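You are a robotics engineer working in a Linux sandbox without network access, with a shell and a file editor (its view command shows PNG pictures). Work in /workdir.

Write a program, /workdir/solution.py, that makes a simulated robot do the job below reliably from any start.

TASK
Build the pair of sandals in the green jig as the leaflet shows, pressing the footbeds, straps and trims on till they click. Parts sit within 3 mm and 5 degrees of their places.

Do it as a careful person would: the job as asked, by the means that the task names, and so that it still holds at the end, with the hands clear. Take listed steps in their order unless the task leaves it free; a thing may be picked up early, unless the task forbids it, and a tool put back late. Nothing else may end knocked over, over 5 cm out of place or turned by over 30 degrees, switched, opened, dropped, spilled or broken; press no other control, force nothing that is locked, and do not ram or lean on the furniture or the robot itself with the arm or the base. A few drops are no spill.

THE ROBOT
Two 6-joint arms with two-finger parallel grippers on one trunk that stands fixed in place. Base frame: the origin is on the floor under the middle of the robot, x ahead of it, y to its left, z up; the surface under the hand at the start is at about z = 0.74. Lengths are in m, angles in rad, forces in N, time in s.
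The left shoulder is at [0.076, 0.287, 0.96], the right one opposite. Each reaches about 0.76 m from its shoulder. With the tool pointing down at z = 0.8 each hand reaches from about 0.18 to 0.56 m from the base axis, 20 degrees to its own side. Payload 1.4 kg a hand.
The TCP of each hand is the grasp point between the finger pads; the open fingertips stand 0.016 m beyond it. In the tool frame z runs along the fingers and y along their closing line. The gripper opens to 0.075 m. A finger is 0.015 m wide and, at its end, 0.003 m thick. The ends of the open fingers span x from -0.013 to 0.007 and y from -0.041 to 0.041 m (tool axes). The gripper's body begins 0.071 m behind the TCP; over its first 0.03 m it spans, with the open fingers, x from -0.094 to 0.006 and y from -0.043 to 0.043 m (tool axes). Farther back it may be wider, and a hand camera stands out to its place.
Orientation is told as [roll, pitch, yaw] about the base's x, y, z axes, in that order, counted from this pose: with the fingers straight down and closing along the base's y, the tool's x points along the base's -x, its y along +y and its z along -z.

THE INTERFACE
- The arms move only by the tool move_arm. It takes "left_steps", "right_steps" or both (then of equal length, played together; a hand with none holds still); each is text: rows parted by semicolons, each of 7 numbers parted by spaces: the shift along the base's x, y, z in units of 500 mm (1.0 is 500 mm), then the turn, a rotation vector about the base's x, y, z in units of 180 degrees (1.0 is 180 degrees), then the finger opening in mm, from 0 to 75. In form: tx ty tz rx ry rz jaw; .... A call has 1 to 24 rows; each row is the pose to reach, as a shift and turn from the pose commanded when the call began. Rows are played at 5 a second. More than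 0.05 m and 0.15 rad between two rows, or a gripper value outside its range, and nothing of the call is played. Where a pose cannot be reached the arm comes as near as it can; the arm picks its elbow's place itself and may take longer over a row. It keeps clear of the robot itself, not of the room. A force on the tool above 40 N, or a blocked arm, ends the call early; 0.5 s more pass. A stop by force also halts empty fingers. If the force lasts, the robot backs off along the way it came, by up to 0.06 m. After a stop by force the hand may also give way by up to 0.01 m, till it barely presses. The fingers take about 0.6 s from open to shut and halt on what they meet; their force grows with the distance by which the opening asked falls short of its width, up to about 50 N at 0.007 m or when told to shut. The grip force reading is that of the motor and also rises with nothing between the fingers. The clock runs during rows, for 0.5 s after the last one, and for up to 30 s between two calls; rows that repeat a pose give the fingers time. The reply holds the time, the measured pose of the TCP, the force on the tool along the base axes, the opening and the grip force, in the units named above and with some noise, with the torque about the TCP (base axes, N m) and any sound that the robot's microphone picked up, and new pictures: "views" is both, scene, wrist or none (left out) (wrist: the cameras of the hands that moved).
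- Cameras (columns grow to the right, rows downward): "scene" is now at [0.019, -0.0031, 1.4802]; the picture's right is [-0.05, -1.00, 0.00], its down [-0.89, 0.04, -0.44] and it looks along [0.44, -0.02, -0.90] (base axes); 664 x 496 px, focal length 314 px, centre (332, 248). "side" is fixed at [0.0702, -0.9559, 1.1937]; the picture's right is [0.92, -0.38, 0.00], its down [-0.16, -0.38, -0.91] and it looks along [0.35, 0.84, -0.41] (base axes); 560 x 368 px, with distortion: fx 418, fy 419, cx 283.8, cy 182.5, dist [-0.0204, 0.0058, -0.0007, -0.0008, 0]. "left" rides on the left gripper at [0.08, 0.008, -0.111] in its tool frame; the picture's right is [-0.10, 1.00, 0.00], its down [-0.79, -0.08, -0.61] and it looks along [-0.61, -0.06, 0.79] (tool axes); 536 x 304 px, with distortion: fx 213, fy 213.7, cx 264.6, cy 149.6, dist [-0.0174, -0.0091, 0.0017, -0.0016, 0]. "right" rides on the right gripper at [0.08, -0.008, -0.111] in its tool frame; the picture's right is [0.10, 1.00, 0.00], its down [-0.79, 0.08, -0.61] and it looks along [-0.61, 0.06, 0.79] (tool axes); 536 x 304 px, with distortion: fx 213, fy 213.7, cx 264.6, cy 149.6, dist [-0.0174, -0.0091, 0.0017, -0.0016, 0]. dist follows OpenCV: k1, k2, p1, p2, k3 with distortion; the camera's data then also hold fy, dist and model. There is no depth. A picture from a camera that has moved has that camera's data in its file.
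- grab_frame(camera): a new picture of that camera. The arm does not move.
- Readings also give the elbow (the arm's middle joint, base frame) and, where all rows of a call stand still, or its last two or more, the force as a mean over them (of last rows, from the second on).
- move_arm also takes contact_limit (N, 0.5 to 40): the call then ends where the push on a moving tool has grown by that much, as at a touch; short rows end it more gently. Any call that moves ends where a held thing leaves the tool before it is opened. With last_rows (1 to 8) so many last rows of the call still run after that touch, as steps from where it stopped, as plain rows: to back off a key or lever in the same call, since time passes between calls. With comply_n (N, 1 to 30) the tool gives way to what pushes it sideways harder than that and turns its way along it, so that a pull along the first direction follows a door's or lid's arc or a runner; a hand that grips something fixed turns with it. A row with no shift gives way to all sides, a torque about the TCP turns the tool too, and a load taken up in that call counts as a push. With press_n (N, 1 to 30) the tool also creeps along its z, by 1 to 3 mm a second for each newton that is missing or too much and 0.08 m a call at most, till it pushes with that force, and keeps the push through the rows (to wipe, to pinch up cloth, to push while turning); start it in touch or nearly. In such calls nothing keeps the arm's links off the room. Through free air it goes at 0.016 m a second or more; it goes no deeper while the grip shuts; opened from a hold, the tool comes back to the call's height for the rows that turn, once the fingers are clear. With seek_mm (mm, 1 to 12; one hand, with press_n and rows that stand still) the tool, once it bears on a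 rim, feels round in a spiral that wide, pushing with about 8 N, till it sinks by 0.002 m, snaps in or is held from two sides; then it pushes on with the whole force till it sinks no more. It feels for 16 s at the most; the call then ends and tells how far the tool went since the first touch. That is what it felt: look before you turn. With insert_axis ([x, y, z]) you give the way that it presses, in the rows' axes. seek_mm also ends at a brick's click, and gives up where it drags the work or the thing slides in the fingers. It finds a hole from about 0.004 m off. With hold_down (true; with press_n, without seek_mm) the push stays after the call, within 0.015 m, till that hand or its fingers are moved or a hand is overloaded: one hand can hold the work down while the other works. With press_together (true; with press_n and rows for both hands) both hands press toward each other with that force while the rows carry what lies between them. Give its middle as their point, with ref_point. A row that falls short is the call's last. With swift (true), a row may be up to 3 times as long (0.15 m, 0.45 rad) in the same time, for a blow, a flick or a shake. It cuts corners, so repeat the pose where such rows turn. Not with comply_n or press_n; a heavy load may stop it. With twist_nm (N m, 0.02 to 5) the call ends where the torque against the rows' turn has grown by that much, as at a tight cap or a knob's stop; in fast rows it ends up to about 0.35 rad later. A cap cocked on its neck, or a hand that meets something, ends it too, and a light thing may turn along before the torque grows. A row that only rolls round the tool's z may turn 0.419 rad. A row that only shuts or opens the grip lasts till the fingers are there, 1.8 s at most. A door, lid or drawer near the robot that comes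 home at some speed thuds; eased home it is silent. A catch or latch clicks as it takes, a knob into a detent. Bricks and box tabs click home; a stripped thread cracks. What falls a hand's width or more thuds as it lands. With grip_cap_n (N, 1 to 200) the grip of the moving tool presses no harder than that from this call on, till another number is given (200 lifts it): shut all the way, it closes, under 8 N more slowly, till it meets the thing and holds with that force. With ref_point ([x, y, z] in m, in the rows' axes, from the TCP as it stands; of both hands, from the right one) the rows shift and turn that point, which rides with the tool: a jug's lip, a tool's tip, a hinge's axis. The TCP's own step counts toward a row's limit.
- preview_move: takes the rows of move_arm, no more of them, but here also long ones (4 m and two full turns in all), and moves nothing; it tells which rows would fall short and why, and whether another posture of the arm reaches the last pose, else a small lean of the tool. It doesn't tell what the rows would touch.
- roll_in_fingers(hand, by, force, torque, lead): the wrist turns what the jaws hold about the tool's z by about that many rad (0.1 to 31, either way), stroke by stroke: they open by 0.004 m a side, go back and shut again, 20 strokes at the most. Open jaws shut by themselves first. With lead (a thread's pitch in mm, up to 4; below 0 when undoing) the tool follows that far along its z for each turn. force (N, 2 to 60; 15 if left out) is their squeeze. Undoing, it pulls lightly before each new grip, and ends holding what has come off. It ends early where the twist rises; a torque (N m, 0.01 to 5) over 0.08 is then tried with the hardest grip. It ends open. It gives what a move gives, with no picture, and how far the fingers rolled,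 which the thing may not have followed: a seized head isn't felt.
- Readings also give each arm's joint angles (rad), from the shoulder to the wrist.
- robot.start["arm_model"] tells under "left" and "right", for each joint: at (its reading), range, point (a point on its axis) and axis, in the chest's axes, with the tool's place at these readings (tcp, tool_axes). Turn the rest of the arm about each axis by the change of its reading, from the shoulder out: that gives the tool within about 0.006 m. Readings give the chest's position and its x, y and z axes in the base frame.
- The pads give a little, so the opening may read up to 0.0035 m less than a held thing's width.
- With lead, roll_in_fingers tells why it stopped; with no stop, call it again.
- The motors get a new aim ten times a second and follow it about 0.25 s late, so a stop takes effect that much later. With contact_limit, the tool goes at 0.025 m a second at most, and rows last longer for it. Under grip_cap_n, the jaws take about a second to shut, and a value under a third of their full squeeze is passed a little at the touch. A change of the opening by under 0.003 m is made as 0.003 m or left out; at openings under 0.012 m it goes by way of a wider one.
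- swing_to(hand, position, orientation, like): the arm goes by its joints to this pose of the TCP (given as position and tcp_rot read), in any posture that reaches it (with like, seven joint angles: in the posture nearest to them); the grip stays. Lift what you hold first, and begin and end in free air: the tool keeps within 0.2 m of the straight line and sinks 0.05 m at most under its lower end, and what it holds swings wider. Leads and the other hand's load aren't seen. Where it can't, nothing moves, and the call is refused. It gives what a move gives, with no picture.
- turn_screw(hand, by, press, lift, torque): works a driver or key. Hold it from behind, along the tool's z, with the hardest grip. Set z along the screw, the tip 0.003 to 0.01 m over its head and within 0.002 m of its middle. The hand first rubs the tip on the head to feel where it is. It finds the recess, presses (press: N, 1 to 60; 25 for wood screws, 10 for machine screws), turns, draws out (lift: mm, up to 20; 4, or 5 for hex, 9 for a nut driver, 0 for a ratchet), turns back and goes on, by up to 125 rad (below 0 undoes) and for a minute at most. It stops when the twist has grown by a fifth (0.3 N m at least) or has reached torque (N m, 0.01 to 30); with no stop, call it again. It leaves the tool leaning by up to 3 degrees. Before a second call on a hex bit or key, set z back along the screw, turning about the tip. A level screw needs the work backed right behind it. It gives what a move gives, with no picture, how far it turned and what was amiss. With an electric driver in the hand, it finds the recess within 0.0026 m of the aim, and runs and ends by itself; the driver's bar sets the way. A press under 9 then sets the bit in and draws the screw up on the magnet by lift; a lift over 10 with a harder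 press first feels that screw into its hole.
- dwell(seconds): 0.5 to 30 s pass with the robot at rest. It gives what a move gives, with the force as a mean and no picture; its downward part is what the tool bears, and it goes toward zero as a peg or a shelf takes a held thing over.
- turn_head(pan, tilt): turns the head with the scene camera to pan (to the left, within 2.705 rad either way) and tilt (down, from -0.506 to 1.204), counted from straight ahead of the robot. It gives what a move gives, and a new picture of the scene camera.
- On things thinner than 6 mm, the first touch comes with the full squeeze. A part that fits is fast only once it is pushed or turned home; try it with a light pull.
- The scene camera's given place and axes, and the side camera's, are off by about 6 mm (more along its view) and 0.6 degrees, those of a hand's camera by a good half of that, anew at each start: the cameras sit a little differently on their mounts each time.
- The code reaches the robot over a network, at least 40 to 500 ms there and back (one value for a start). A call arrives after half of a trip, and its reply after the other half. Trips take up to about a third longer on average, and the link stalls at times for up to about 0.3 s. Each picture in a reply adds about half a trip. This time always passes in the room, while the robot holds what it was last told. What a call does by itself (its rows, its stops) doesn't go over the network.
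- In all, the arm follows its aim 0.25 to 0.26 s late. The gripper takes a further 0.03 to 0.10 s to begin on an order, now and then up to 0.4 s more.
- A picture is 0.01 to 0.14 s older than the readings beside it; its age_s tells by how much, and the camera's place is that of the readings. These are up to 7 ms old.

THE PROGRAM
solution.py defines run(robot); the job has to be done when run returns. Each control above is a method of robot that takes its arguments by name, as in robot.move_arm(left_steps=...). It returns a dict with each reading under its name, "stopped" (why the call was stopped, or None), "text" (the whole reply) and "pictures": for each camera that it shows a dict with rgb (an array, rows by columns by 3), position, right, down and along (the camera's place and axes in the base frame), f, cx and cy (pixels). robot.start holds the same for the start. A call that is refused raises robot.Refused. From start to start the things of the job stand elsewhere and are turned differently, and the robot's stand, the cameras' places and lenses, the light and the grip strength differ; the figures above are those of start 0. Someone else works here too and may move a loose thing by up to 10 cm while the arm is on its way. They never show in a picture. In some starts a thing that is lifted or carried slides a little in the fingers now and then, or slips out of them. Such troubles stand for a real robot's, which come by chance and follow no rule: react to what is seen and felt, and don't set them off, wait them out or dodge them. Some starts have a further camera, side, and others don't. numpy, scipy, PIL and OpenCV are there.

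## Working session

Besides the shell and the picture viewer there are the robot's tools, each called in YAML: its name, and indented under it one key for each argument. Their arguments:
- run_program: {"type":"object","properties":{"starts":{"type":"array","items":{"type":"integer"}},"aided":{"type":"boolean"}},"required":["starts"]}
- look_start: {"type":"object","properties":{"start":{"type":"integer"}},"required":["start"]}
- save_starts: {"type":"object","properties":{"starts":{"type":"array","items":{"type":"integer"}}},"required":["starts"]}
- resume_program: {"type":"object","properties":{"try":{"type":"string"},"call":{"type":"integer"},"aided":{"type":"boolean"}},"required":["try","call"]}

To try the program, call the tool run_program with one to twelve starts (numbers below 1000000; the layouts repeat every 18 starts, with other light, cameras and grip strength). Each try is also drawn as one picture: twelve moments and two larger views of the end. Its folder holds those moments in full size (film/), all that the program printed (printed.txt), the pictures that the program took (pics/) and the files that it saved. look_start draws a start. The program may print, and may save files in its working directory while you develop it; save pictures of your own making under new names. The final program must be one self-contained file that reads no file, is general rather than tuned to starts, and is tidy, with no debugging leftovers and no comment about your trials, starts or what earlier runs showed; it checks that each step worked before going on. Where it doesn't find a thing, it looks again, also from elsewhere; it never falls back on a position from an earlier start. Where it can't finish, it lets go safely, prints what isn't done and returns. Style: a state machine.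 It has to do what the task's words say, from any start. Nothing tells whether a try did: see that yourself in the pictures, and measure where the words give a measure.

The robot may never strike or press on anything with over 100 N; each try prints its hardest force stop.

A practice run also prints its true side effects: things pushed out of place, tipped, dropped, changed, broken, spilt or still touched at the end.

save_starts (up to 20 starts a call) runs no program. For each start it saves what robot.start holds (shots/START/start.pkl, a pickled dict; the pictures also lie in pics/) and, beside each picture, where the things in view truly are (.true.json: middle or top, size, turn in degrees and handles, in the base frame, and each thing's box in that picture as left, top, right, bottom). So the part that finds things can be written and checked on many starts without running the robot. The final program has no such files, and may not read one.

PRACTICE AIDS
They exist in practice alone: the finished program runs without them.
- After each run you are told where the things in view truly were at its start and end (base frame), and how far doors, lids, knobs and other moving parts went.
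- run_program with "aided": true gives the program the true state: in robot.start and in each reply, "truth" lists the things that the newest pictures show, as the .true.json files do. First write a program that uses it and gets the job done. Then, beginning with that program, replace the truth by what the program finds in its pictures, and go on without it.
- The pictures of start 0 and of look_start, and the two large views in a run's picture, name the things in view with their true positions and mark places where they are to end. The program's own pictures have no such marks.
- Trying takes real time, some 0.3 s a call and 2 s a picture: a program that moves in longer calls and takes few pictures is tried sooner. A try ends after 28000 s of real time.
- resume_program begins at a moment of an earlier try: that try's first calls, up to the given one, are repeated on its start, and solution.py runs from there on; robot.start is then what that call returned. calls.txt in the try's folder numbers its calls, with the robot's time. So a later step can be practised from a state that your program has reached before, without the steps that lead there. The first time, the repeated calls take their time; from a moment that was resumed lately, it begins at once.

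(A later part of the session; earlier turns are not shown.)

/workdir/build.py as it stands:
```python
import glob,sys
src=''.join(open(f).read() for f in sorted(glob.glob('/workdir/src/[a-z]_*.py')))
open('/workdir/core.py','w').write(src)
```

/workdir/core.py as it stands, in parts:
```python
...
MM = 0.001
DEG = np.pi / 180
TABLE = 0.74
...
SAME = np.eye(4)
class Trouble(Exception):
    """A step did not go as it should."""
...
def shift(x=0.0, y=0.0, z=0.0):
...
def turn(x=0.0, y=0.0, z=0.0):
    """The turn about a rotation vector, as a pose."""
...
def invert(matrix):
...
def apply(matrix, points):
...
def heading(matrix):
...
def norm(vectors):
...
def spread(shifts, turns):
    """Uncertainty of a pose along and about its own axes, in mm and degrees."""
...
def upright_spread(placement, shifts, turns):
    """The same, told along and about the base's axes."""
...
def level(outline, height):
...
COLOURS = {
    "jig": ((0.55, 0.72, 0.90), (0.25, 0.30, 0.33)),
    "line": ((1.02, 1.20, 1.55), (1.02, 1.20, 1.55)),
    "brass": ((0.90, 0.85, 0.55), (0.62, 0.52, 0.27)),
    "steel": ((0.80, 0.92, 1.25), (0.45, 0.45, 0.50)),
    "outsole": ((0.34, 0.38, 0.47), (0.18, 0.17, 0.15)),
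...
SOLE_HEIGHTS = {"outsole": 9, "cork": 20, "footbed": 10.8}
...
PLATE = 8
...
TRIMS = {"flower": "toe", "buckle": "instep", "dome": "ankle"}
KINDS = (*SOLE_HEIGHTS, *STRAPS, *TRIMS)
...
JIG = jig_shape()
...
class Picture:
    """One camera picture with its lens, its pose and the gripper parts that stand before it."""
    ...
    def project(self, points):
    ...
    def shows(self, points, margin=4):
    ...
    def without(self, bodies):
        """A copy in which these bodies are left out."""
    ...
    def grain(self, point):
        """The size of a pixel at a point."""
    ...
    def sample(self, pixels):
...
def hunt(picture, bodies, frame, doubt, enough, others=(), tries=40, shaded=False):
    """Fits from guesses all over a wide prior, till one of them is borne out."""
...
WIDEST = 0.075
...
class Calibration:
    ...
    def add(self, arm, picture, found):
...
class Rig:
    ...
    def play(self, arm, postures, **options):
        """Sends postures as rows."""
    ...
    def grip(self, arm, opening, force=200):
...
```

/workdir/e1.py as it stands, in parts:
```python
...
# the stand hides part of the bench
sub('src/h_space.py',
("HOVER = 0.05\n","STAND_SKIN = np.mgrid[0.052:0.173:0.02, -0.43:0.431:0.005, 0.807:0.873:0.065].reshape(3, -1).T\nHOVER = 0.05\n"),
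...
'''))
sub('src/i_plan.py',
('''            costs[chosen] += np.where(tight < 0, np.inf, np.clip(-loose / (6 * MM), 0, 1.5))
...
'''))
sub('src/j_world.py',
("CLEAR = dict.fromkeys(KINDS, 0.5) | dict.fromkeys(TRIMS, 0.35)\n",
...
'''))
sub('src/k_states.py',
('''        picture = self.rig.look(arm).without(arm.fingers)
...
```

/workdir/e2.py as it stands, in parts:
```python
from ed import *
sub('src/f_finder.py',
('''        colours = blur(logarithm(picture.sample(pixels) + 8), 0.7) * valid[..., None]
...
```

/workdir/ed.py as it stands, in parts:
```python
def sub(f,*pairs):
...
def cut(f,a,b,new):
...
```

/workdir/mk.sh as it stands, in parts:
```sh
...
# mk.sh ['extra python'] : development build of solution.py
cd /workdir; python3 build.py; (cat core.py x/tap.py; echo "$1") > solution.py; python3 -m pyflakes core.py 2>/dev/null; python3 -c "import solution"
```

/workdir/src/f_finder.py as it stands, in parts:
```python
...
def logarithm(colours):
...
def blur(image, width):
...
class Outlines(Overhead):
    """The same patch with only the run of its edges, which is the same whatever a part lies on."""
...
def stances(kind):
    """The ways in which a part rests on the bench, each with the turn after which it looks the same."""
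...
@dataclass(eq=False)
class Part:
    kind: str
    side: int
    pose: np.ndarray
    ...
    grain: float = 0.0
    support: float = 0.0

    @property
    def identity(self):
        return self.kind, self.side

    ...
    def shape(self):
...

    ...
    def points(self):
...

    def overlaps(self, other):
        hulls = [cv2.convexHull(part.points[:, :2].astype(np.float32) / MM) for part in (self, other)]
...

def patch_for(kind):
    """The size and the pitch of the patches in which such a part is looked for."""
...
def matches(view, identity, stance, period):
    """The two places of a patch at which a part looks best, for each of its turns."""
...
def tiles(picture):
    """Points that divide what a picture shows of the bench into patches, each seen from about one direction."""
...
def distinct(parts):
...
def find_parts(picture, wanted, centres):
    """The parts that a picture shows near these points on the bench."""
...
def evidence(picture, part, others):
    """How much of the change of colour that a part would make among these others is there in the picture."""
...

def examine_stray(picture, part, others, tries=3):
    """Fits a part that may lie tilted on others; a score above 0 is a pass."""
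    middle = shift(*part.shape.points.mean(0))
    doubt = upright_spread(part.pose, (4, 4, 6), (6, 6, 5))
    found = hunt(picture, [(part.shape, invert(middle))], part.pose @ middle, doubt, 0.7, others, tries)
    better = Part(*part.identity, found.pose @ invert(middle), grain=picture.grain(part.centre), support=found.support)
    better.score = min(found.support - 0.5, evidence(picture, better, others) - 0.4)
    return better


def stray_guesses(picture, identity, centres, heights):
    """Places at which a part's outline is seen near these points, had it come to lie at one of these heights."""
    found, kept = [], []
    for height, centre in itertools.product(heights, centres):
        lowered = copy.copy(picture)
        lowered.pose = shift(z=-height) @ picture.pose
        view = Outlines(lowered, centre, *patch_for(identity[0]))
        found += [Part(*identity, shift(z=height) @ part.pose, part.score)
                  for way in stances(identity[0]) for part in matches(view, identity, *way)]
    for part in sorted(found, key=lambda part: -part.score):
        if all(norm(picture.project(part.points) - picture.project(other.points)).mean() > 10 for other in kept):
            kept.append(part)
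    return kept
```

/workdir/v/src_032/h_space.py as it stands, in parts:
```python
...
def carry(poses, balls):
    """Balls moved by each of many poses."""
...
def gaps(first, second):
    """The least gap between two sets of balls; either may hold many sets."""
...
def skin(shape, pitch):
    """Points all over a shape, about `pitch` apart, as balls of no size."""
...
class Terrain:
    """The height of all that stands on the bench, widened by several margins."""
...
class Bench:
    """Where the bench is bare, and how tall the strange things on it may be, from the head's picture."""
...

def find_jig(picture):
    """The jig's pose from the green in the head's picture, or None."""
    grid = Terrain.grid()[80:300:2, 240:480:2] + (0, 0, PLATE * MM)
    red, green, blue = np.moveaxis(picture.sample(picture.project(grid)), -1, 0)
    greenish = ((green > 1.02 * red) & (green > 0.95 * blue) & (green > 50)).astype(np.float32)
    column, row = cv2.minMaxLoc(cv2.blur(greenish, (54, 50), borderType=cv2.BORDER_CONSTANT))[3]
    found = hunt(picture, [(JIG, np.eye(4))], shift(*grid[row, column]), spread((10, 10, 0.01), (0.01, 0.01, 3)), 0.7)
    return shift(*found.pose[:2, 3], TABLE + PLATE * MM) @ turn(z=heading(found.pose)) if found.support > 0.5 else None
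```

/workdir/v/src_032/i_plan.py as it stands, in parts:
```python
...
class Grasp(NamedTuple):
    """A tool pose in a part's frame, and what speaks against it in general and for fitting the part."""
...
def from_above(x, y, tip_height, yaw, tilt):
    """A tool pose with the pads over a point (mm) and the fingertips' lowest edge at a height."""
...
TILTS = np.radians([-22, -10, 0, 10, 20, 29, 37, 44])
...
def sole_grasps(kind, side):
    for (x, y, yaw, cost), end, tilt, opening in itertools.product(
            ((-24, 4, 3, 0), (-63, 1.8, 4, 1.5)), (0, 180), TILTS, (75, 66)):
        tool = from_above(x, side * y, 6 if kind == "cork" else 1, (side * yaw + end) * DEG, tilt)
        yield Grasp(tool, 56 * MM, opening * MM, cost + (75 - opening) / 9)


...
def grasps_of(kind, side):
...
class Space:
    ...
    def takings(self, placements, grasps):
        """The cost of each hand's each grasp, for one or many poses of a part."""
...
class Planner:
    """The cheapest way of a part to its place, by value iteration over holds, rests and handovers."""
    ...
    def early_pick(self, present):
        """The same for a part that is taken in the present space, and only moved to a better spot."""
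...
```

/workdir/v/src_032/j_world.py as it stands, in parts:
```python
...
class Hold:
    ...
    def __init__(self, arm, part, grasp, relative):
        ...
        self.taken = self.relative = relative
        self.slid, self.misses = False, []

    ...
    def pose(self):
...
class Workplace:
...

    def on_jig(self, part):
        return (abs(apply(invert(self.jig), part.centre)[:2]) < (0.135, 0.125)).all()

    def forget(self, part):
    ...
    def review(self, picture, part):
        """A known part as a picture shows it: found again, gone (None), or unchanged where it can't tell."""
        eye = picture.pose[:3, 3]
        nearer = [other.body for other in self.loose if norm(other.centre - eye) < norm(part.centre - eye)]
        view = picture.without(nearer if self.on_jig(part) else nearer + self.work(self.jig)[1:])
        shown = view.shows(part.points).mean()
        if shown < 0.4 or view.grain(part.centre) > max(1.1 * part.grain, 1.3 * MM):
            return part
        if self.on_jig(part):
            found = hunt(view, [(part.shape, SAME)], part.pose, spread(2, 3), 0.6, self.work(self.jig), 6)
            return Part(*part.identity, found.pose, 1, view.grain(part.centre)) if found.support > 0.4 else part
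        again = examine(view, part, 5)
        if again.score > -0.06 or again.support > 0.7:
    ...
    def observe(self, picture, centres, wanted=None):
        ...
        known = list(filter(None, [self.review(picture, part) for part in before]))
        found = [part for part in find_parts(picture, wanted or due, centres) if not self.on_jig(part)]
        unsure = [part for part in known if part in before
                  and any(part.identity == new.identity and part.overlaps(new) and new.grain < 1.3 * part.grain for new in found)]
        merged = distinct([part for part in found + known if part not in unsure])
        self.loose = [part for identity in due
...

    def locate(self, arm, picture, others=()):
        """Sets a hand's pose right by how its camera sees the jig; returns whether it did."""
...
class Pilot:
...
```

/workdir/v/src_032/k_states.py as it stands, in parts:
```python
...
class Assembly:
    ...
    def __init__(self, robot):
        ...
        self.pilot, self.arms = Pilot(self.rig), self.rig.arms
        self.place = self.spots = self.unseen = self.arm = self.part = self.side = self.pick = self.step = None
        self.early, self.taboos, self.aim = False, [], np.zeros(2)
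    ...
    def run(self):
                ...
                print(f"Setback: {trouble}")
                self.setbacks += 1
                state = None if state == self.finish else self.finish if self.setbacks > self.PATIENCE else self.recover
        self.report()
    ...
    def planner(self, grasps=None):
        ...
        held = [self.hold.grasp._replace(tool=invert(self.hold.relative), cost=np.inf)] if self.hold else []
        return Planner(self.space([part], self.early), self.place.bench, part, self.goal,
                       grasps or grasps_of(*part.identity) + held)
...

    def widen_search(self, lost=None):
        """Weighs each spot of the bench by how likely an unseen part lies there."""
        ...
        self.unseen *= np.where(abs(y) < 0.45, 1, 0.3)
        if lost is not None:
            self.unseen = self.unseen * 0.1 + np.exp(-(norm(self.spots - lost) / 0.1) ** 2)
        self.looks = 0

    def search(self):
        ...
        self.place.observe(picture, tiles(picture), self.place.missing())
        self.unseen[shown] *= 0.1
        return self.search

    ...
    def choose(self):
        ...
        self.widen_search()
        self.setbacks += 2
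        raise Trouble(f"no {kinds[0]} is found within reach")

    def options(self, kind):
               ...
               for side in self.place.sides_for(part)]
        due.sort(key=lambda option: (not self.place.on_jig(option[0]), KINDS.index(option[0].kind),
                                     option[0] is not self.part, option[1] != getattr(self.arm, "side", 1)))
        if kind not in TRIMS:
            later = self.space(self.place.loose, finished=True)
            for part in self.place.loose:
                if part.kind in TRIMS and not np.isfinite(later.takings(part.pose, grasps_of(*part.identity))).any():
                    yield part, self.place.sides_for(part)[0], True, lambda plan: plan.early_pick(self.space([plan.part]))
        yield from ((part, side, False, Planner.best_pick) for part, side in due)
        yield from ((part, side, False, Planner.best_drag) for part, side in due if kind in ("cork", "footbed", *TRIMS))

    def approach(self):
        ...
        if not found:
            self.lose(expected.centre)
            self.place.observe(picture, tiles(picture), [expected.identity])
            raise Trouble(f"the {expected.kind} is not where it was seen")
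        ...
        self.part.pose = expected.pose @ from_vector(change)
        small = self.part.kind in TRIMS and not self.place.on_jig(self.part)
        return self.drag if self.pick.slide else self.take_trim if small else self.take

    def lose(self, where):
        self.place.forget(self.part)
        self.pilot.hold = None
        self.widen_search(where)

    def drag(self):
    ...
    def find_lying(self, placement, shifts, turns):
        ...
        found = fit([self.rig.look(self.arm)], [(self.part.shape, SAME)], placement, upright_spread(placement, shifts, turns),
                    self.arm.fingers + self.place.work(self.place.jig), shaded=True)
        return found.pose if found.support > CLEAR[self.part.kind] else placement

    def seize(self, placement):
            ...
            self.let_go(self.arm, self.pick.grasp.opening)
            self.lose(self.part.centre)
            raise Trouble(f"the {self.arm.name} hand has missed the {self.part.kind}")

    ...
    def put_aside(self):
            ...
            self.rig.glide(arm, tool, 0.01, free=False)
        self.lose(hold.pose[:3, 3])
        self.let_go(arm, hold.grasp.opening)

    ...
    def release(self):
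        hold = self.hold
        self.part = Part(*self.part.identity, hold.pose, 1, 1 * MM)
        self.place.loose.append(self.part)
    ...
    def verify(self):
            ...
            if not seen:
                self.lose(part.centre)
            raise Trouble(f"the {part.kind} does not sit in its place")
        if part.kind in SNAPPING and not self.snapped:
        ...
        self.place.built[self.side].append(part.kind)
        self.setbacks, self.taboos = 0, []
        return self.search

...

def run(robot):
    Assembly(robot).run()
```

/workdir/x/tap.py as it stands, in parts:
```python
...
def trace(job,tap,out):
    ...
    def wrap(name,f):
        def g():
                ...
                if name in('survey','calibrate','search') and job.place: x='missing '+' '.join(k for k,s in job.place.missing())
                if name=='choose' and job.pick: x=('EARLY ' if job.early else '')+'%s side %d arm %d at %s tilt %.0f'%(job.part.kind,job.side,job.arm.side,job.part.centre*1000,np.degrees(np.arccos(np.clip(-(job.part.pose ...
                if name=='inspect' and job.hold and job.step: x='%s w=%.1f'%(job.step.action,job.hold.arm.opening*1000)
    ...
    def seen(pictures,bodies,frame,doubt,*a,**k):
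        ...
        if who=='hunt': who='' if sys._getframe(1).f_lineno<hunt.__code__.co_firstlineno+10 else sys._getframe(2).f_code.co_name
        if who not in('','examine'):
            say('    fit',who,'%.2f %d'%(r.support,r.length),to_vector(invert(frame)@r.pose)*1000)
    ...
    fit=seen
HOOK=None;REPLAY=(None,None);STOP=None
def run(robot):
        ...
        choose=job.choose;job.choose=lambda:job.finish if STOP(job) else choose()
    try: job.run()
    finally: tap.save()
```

View /workdir/v/a.png

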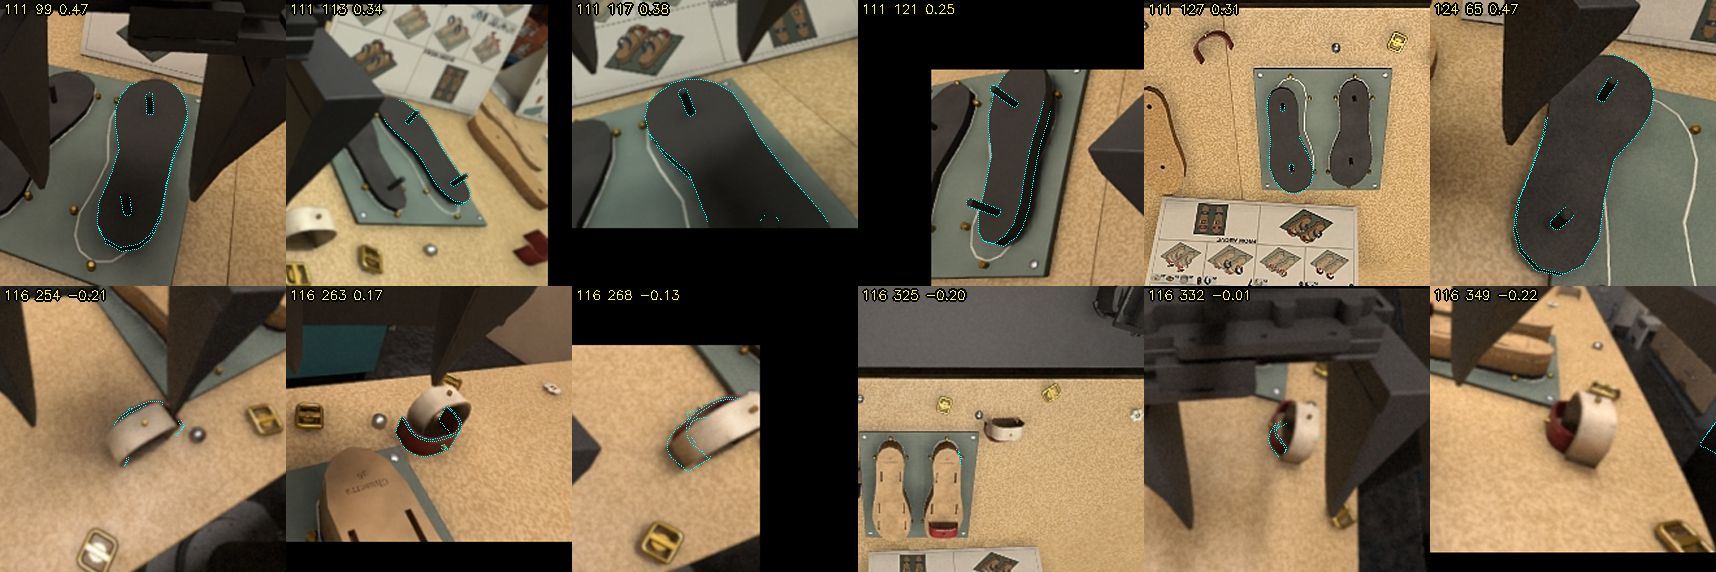

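```bash
cd /workdir; cat > e3.py <<'E'
from ed import *
cut('src/h_space.py','def find_jig(picture)',None,'''def find_jig(picture):
    """The jig's pose from the patch of the head's picture that differs from the bench as its green does, or None."""
    grid = Terrain.grid()[80:300:2, 240:480:2] + (0, 0, PLATE * MM)
    change = logarithm(picture.sample(picture.project(grid)) + 8) - Bench(picture).colour
    green = np.exp(-(norm(change - logarithm(COLOURS["jig"][0])) / 0.35) ** 2)
    column, row = cv2.minMaxLoc(cv2.blur(green, (54, 50), borderType=cv2.BORDER_CONSTANT))[3]
    found = hunt(picture, [(JIG, SAME)], shift(*grid[row, column]), spread((10, 10, 0.01), (0.01, 0.01, 3)), 0.7)
    return shift(*found.pose[:2, 3], TABLE + PLATE * MM) @ turn(z=heading(found.pose)) if found.support > 0.5 else None
''')
sub('src/f_finder.py',
('''class Part:
    kind: str''','''class Part:
    """A loose part; a stray one does not simply lie on the bench, but on, under or against something."""
    kind: str'''),
("    support: float = 0.0\n\n    @property\n    def identity","    support: float = 0.0\n    stray: bool = False\n\n    @property\n    def identity"))
cut('src/f_finder.py','def examine_stray(',None,'''def examine_stray(picture, part, others, tries=3):
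    """Fits a part that may lie tilted among others; a score above 0 is a pass."""
    middle = shift(*part.shape.points.mean(0))
    doubt = upright_spread(part.pose, (4, 4, 6), (6, 6, 5))
    found = hunt(picture, [(part.shape, invert(middle))], part.pose @ middle, doubt, 0.7, others, tries)
    better = Part(*part.identity, found.pose @ invert(middle), 0, picture.grain(part.centre), found.support, True)
    if found.support > 0.4 and evidence(picture, better, others) > 0.45 and picture.shows(better.points).mean() > 0.5:
        better.score = found.support
    better.score -= 0.55
    return better


def stray_guesses(picture, identity, centres, heights, count=8):
    """Places at which a part's outline is seen near these points, had it come to lie at one of these heights."""
    found, kept = [], []
    for height, centre in itertools.product(heights, centres):
        lowered = copy.copy(picture)
        lowered.pose = shift(z=-height) @ picture.pose
        view = Outlines(lowered, centre, *patch_for(identity[0]))
        found += [Part(*identity, shift(z=height) @ part.pose, part.score)
                  for way in stances(identity[0]) for part in matches(view, identity, *way)]
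    for part in sorted(found, key=lambda part: -part.score):
        if len(kept) < count and all(norm(picture.project(part.points) - picture.project(other.points)).mean() > 10
                                     for other in kept):
            kept.append(part)
    return kept
''')
sub('src/j_world.py',
('''    def on_jig(self, part):
        return (abs(apply(invert(self.jig), part.centre)[:2]) < (0.135, 0.125)).all()
''','''    def on_jig(self, points, margin=0.0):
        return (abs(apply(invert(self.jig), points)[..., :2]) < np.add((0.135, 0.125), margin)).all(-1).any()

    def around(self, part):
        """All that is known to stand on the bench, but for one part."""
        return self.work(self.jig) + [other.body for other in self.loose if other is not part]
'''),
('''        eye = picture.pose[:3, 3]
        nearer = [other.body for other in self.loose if norm(other.centre - eye) < norm(part.centre - eye)]
        view = picture.without(nearer if self.on_jig(part) else nearer + self.work(self.jig)[1:])
        shown = view.shows(part.points).mean()
        if shown < 0.4 or view.grain(part.centre) > max(1.1 * part.grain, 1.3 * MM):
            return part
        if self.on_jig(part):
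            found = hunt(view, [(part.shape, SAME)], part.pose, spread(2, 3), 0.6, self.work(self.jig), 6)
            return Part(*part.identity, found.pose, 1, view.grain(part.centre)) if found.support > 0.4 else part
''','''        eye, stray = picture.pose[:3, 3], part.stray or self.on_jig(part.points, -12 * MM)
        nearer = [other.body for other in self.loose if norm(other.centre - eye) < norm(part.centre - eye)]
        view = picture if stray else picture.without(nearer + self.work(self.jig)[1:])
        shown = view.shows(part.points).mean()
        if shown < 0.4 or view.grain(part.centre) > max(1.1 * part.grain, 1.3 * MM):
            return part
        if stray:
            again = examine_stray(view, part, self.around(part), 6)
            return again if again.score > 0 else part if shown < 0.6 or evidence(view, part, self.around(part)) > 0.15 else None
'''),
('''        found = [part for part in find_parts(picture, wanted or due, centres) if not self.on_jig(part)]
''','''        strays = [part for part in known if part.stray]
        found = [part for part in find_parts(picture, wanted or due, centres)
                 if not self.on_jig(part.centre) and not any(map(part.overlaps, strays))]
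'''),
("merged = distinct([part for part in found + known if part not in unsure])","merged = strays + distinct([part for part in found + known if part not in unsure + strays])"),
('''    def locate(self, arm''','''    def rummage(self, picture, identity, where):
        """Looks for a part that has fallen near a point, on whatever it may have come to lie."""
        centres = sorted(tiles(picture), key=lambda centre: norm(centre - where[:2]))[:5]
        centres = [centre for centre in centres if norm(centre - where[:2]) < 0.15]
        centres = [where[:2]] if centres and identity[0] in SOLE_HEIGHTS else centres
        others = self.around(None)
        found = [examine_stray(picture, guess, others)
                 for guess in stray_guesses(picture, identity, centres, np.arange(5) * 12 * MM)]
        self.loose += sorted([part for part in found if part.score > 0], key=lambda part: -part.score)[:1]

    def locate(self, arm'''))
sub('src/k_states.py',
("self.place = self.spots = self.unseen = self.arm = self.part = self.side = self.pick = self.step = None",
 "self.place = self.spots = self.unseen = self.lost = None\n        self.arm = self.part = self.side = self.pick = self.step = None"),
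("self.space([part], self.early)","self.space([part], self.early and part.kind in TRIMS)"),
("    def widen_search(self, lost=None):","    def widen_search(self):"),
('''        if lost is not None:
            self.unseen = self.unseen * 0.1 + np.exp(-(norm(self.spots - lost) / 0.1) ** 2)
''','''        if self.lost:
            self.unseen += 300 * np.exp(-(norm((self.spots - self.lost.centre)[:, :2]) / 0.11) ** 2)
'''),
('''        self.unseen[shown] *= 0.1
''','''        if self.lost and self.lost.identity in self.place.missing():
            self.place.rummage(picture, self.lost.identity, self.lost.centre)
        self.unseen[shown] *= np.where(self.unseen[shown] > 2, 0.3, 0.1)
'''),
('''        due.sort(key=lambda option: (not self.place.on_jig(option[0]), KINDS.index(option[0].kind),
                                     option[0] is not self.part, option[1] != getattr(self.arm, "side", 1)))
        if kind not in TRIMS:
            later = self.space(self.place.loose, finished=True)
            for part in self.place.loose:
                if part.kind in TRIMS and not np.isfinite(later.takings(part.pose, grasps_of(*part.identity))).any():
                    yield part, self.place.sides_for(part)[0], True, lambda plan: plan.early_pick(self.space([plan.part]))
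        yield from ((part, side, False, Planner.best_pick) for part, side in due)
        yield from ((part, side, False, Planner.best_drag) for part, side in due if kind in ("cork", "footbed", *TRIMS))
''','''        due.sort(key=lambda option: (not option[0].stray, KINDS.index(option[0].kind), option[0] is not self.part,
                                     option[1] != getattr(self.arm, "side", 1)))
        others = [part for part in self.place.loose if all(part is not option[0] for option in due)]
        later = self.space(self.place.loose, finished=True)
        yield from self.clearings(part for part in others if self.place.on_jig(part.centre) or part.kind in TRIMS
                                  and not np.isfinite(later.takings(part.pose, grasps_of(*part.identity))).any())
        for stray in sorted({part.stray for part, _ in due}, reverse=True):
            chosen = [(part, side) for part, side in due if part.stray == stray]
            yield from ((part, side, False, Planner.best_pick) for part, side in chosen)
            yield from ((part, side, False, Planner.best_drag) for part, side in chosen if kind in ("cork", "footbed", *TRIMS))
            self.setbacks += 1
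            yield from self.clearings(other for other in self.place.loose if any(other.crowds(part) for part, _ in chosen))

    def clearings(self, parts):
        """Options that only move parts to a better spot: out of the way, or from where the straps would shut them in."""
        for part in parts:
            yield part, self.place.sides_for(part)[0], True, lambda plan: plan.early_pick(self.space([plan.part]))
'''),
("        self.setbacks += 2\n        raise","        self.setbacks += 1\n        raise"),
("            self.lose(expected.centre)\n            self.place.observe","            self.lose(expected.pose)\n            self.place.observe"),
("        small = self.part.kind in TRIMS and not self.place.on_jig(self.part)\n","        small = self.part.kind in TRIMS and not self.part.stray\n"),
('''    def lose(self, where):
        self.place.forget(self.part)
        self.pilot.hold = None
        self.widen_search(where)
''','''    def lose(self, placement):
        """Notes that the part is no longer known, and where it was last."""
        self.place.forget(self.part)
        self.lost, self.pilot.hold = Part(*self.part.identity, placement), None
        self.widen_search()
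'''),
("self.arm.fingers + self.place.work(self.place.jig), shaded=True)\n        return found.pose if","self.arm.fingers + self.place.around(self.part), shaded=True)\n        return found.pose if"),
('''            self.lose(self.part.centre)
            raise Trouble(f"the {self.arm.name} hand''','''            self.lose(placement)
            raise Trouble(f"the {self.arm.name} hand'''),
("        self.lose(hold.pose[:3, 3])\n","        self.lose(hold.pose)\n"),
("hold.pose, 1, 1 * MM)","hold.pose, 1, 1 * MM, stray=True)"),
("                self.lose(part.centre)\n","                self.lose(self.goal)\n"),
("        self.setbacks, self.taboos = 0, []\n","        self.setbacks, self.taboos, self.lost = 0, [], self.lost if self.place.missing() else None\n"))
sub('src/j_world.py',("self.slid, self.misses = False, []","self.slid, self.misses = part.stray, []"))
sub('src/f_finder.py',('''    def overlaps(self, other):''','''    def crowds(self, other):
        """Whether another part is too close for fingers to come between."""
        return other is not self and gaps(*(carry(part.pose, skin(part.shape, 14 * MM)) for part in (self, other))) < 0.03

    def overlaps(self, other):'''))
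sub('src/i_plan.py',('''    for (x, y, yaw, cost), end, tilt, opening in itertools.product(
            ((-24, 4, 3, 0), (-63, 1.8, 4, 1.5)), (0, 180), TILTS, (75, 66)):
        tool = from_above(x, side * y, 6 if kind == "cork" else 1, (side * yaw + end) * DEG, tilt)
        yield Grasp(tool, 56 * MM, opening * MM, cost + (75 - opening) / 9)
''','''    """Across the waist or the heel; a shallow grasp serves where the sole lies on or beside something."""
    deep, shallow = (6, 13) if kind == "cork" else (1, 5.5)
    for (x, y, yaw, cost), end, tilt, (height, opening, extra) in itertools.product(
            ((-24, 4, 3, 0), (-63, 1.8, 4, 1.5)), (0, 180), TILTS, ((deep, 75, 0), (deep, 66, 1), (shallow, 68, 4))):
        yield Grasp(from_above(x, side * y, height, (side * yaw + end) * DEG, tilt), 56 * MM, opening * MM, cost + extra)
'''))
sub('x/tap.py',
("('EARLY ' if job.early else '')+","('EARLY ' if job.early else '')+('STRAY ' if job.part.stray else '')+"),
("if who not in('','examine'):","if who not in('','examine','examine_stray'):"),
("HOOK=None;","DROPS={};HOOK=None;"),
("    try: job.run()\n","    if DROPS: dropper(job,tap)\n    try: job.run()\n"),
("def run(robot):",'''def dropper(job,tap):
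    rng=np.random.default_rng(int(abs(tap.start['left_position'][0]+tap.start['right_position'][1]*7)*1e5));travel=job.pilot.travel;play=job.rig.play;count={}
    def t(arm,tool):
        h=job.hold
        if h and h.arm is arm and count.get(h.kind,0)<2 and rng.random()<DROPS.get(h.kind,0):
            count[h.kind]=count.get(h.kind,0)+1
            def p(arm,postures,**o):
                job.rig.play=play;n=max(2,int(len(postures)*rng.uniform(.35,1.05)));w=arm.opening
                play(arm,postures[:n-1],**o);arm.jaw=min(w+.014,WIDEST)
                try: play(arm,(list(postures[n-1:])+[postures[-1]]*3)[:3]);job.rig.grip(arm,WIDEST);job.rig.grip(arm,0)
                except Trouble: pass
                arm.adrift=True;raise Trouble('test drop of the %s at %s'%(h.kind,h.pose[:3,3]*1000))
            job.rig.play=p
        return travel(arm,tool)
    job.pilot.travel=t
def run(robot):'''))
E
python3 e3.py && ./mk.sh && cd x && cat > j1.py <<'E'
from lay import *
for f in sorted(glob.glob('/workdir/runs/03[0-9]_*/log.pkl')):
    log=pickle.load(open(f,'rb'));e=[e for e in log if e['n']=='turn_head'][0];p=e['o']['pictures']['scene'];P=Picture(dict(p,rgb=cv2.imdecode(p['rgb'],1)))
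    t=time.time();J=find_jig(P)
    if J is None: print(f,None);continue
    g=apply(J,level(np.mgrid[-.12:.12:.01,-.11:.11:.01].reshape(2,-1).T,0));c=np.median(logarithm(P.sample(P.project(g)[:,None])+8),(0,1))-Bench(P).colour-logarithm(COLOURS['jig'][0])
    print(f.split('/')[3],J[:2,3]*1000,c*100,'%.1fs'%(time.time()-t))
E
OMP_NUM_THREADS=1 python3 j1.py
```

```text
030_start11 [546.2 -19.8] [25. 30.  7.] 0.2s
030_start12 [350.9 -31.9] [22.3 22.2  3.8] 0.2s
030_start3 [447.2  27.5] [24.4 12.   3.8] 0.2s
030_start7 [492.4 -67.4] [20.8 13.2  3.5] 0.2s
031_start0 [451.1 -36.2] [20.8 11.3  2.1] 1.9s
031_start1 [493.5  14.7] [21.6 11.9  3.1] 2.2s
031_start10 [404.6  67.5] [22.3 14.6  2. ] 0.2s
031_start12 [350.9 -31.8] [22.2 22.   3.7] 0.2s
031_start2 [449.7  22.7] [22.1  8.8  2.6] 0.2s
031_start4 [545.1  76.1] [22.2 15.4  5.2] 0.2s
031_start5 [441.5  80.2] [25.1 11.4  4.2] 0.2s
031_start6 [451.3 -28.4] [23.7 30.4  5.4] 0.2s
032_start111 [442.2  21.8] [22.8  9.4  3.1] 0.2s
032_start115 [494.8 -84.7] [20.   8.2  3.7] 0.2s
032_start116 [445.8  24.7] [22.6 12.4  3.3] 0.2s
032_start117 [395.8 -86. ] [21.8 12.3  1.9] 2.0s
032_start118 [396.6  73.3] [23.8  9.5  1.3] 0.2s
032_start119 [553.  -36.7] [26.1 34.7  8.5] 1.9s
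032_start120 [344.3 -31.7] [22.5 11.9  1.6] 0.2s
032_start121 [506.3  21.7] [23.9 12.5  4.4] 0.2s
032_start122 [409.6 -92.8] [20.1 12.8  3.1] 0.2s
032_start123 [450.5  18.7] [23.2 15.9  3.6] 1.8s
032_start124 [399.6 -30.8] [22.4 11.3  2. ] 1.8s
032_start125 [401.9  65. ] [20.8  7.3  1.4] 0.2s
```

```bash
cd /workdir && ls && wc -l src/*.py solution.py && cat mk.sh && cat x/tap.py
```

```text
ba1.pkl
ba2.pkl
build.py
core.py
e1.py
e2.py
e3.py
ed.py
k1.py
k2.py
k3.py
k4.py
mk.sh
mont.py
pics
runs
shots
show.py
solution.py
src
start0
v
views.pkl
x
    92 src/a_geometry.py
    71 src/b_kinematics.py
   111 src/c_mesh.py
   151 src/d_parts.py
   279 src/e_vision.py
   255 src/f_finder.py
   305 src/g_arm.py
   190 src/h_space.py
   288 src/i_plan.py
   279 src/j_world.py
   511 src/k_states.py
  2621 solution.py
  5153 total
#!/bin/bash
# mk.sh ['extra python'] : development build of solution.py
cd /workdir; python3 build.py; (cat core.py x/tap.py; echo "$1") > solution.py; python3 -m pyflakes core.py 2>/dev/null; python3 -c "import solution"

# ---- development wrapper: logs every call, traces states, can replay a log
import pickle,time,os,traceback,resource
np.set_printoptions(precision=1,suppress=True,linewidth=200)
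class Tap:
    def __init__(s,robot,folder=None,upto=None):
        s.r=robot;s.Refused=getattr(robot,'Refused',ZeroDivisionError);s.folder=folder
        s.old=pickle.load(open(folder+'/log.pkl','rb'))[:None if upto is None else upto+1] if folder else []
        s.log=[];s.start=s.keep('start',{},s.load(0) if folder else robot.start);s.clock=0
    def load(s,k):
        o=dict(s.old[k]['o'])
        o['pictures']={c:dict(p,rgb=cv2.imdecode(p['rgb'],1)) for c,p in o.get('pictures',{}).items()}
        return o
    def keep(s,n,a,o):
        q=dict(o);q['pictures']={c:dict(p,rgb=cv2.imencode('.png',np.asarray(p['rgb']))[1]) for c,p in (o.get('pictures') or {}).items()}
        s.log.append(dict(n=n,a=a,o=q));s.clock=o.get('clock',getattr(s,'clock',0));return o
    def __getattr__(s,n):
        def f(**a):
            k=len(s.log)
            if k<len(s.old):
                if s.old[k]['n']!=n: raise SystemExit('replay diverges at %d: %s, was %s'%(k,n,s.old[k]['n']))
                return s.keep(n,a,s.load(k))
            if s.r is None: raise SystemExit('log ends')
            return s.keep(n,a,getattr(s.r,n)(**a))
        return f
    def save(s): pickle.dump(s.log,open('log.pkl','wb'))
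STATES='survey calibrate search choose approach take inspect rest hand_over align insert press release verify recover finish push drag take_trim lift bring withdraw'.split()
def trace(job,tap,out):
    def say(*a): print('%4d %4.0fs'%(len(tap.log)-1,tap.clock),*a,file=out,flush=True)
    job.say=say
    def wrap(name,f):
        def g():
            t=time.process_time()
            try: return f()
            except Trouble as e: say('!!',name,e);raise
            finally:
                x=''
                if name in('survey','calibrate','search') and job.place: x='missing '+' '.join(k for k,s in job.place.missing())
                if name=='choose' and job.pick: x=('EARLY ' if job.early else '')+('STRAY ' if job.part.stray else '')+'%s side %d arm %d at %s tilt %.0f'%(job.part.kind,job.side,job.arm.side,job.part.centre*1000,np.degrees(np.arccos(np.clip(-(job.part.pose@job.pick.grasp.tool)[2,2],-1,1))))
                if name=='inspect' and job.hold and job.step: x='%s w=%.1f'%(job.step.action,job.hold.arm.opening*1000)
                if name=='verify': x='%s'%(misfit(job.part.kind,job.goal,job.part.pose)*1000)
                if name in('insert','press','push'): x='snaps %d'%(job.rig.snaps-job.snaps)
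                if name=='choose': x+=' rss %d'%(resource.getrusage(0).ru_maxrss/1024)
                say(name,x,'cpu %.0f'%(time.process_time()-t))
        return g
    for name in STATES:
        if hasattr(job,name): setattr(job,name,wrap(name,getattr(job,name)))
    def spy(obj,name,fmt):
        f=getattr(obj,name)
        def g(*a,**k):
            r=f(*a,**k);say('   ',name,fmt(r,*a));return r
        setattr(obj,name,g)
    spy(job,'measure',lambda r:'%s aim %s'%(to_vector(r)*1000,job.aim*1000))
    spy(job.rig,'bear_down',lambda r,arm,T,F,*a:'%s snaps %d %s f %s'%(F,job.snapped,offset(T,arm.tool)*1000,arm.force))
    spy(job.rig,'lower',lambda r,arm,T,*a:offset(T,arm.tool)*1000)
    global fit
    plain=fit
    def seen(pictures,bodies,frame,doubt,*a,**k):
        r=plain(pictures,bodies,frame,doubt,*a,**k);import sys;who=sys._getframe(1).f_code.co_name
        if who=='hunt': who='' if sys._getframe(1).f_lineno<hunt.__code__.co_firstlineno+10 else sys._getframe(2).f_code.co_name
        if who not in('','examine','examine_stray'):
            say('    fit',who,'%.2f %d'%(r.support,r.length),to_vector(invert(frame)@r.pose)*1000)
            if HOOK: HOOK(len(tap.log)-1,who,pictures[0],bodies,r,a[0] if a else ())
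        return r
    fit=seen
DROPS={};HOOK=None;REPLAY=(None,None);STOP=None
def dropper(job,tap):
    rng=np.random.default_rng(int(abs(tap.start['left_position'][0]+tap.start['right_position'][1]*7)*1e5));travel=job.pilot.travel;play=job.rig.play;count={}
    def t(arm,tool):
        h=job.hold
        if h and h.arm is arm and count.get(h.kind,0)<2 and rng.random()<DROPS.get(h.kind,0):
            count[h.kind]=count.get(h.kind,0)+1
            def p(arm,postures,**o):
                job.rig.play=play;n=max(2,int(len(postures)*rng.uniform(.35,1.05)));w=arm.opening
                play(arm,postures[:n-1],**o);arm.jaw=min(w+.014,WIDEST)
                try: play(arm,(list(postures[n-1:])+[postures[-1]]*3)[:3]);job.rig.grip(arm,WIDEST);job.rig.grip(arm,0)
                except Trouble: pass
                arm.adrift=True;raise Trouble('test drop of the %s at %s'%(h.kind,h.pose[:3,3]*1000))
            job.rig.play=p
        return travel(arm,tool)
    job.pilot.travel=t
def run(robot):
    tap=Tap(robot,*REPLAY);job=Assembly(tap);trace(job,tap,open('trace.txt','w'))
    if STOP:
        choose=job.choose;job.choose=lambda:job.finish if STOP(job) else choose()
    if DROPS: dropper(job,tap)
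    try: job.run()
    finally: tap.save()
```

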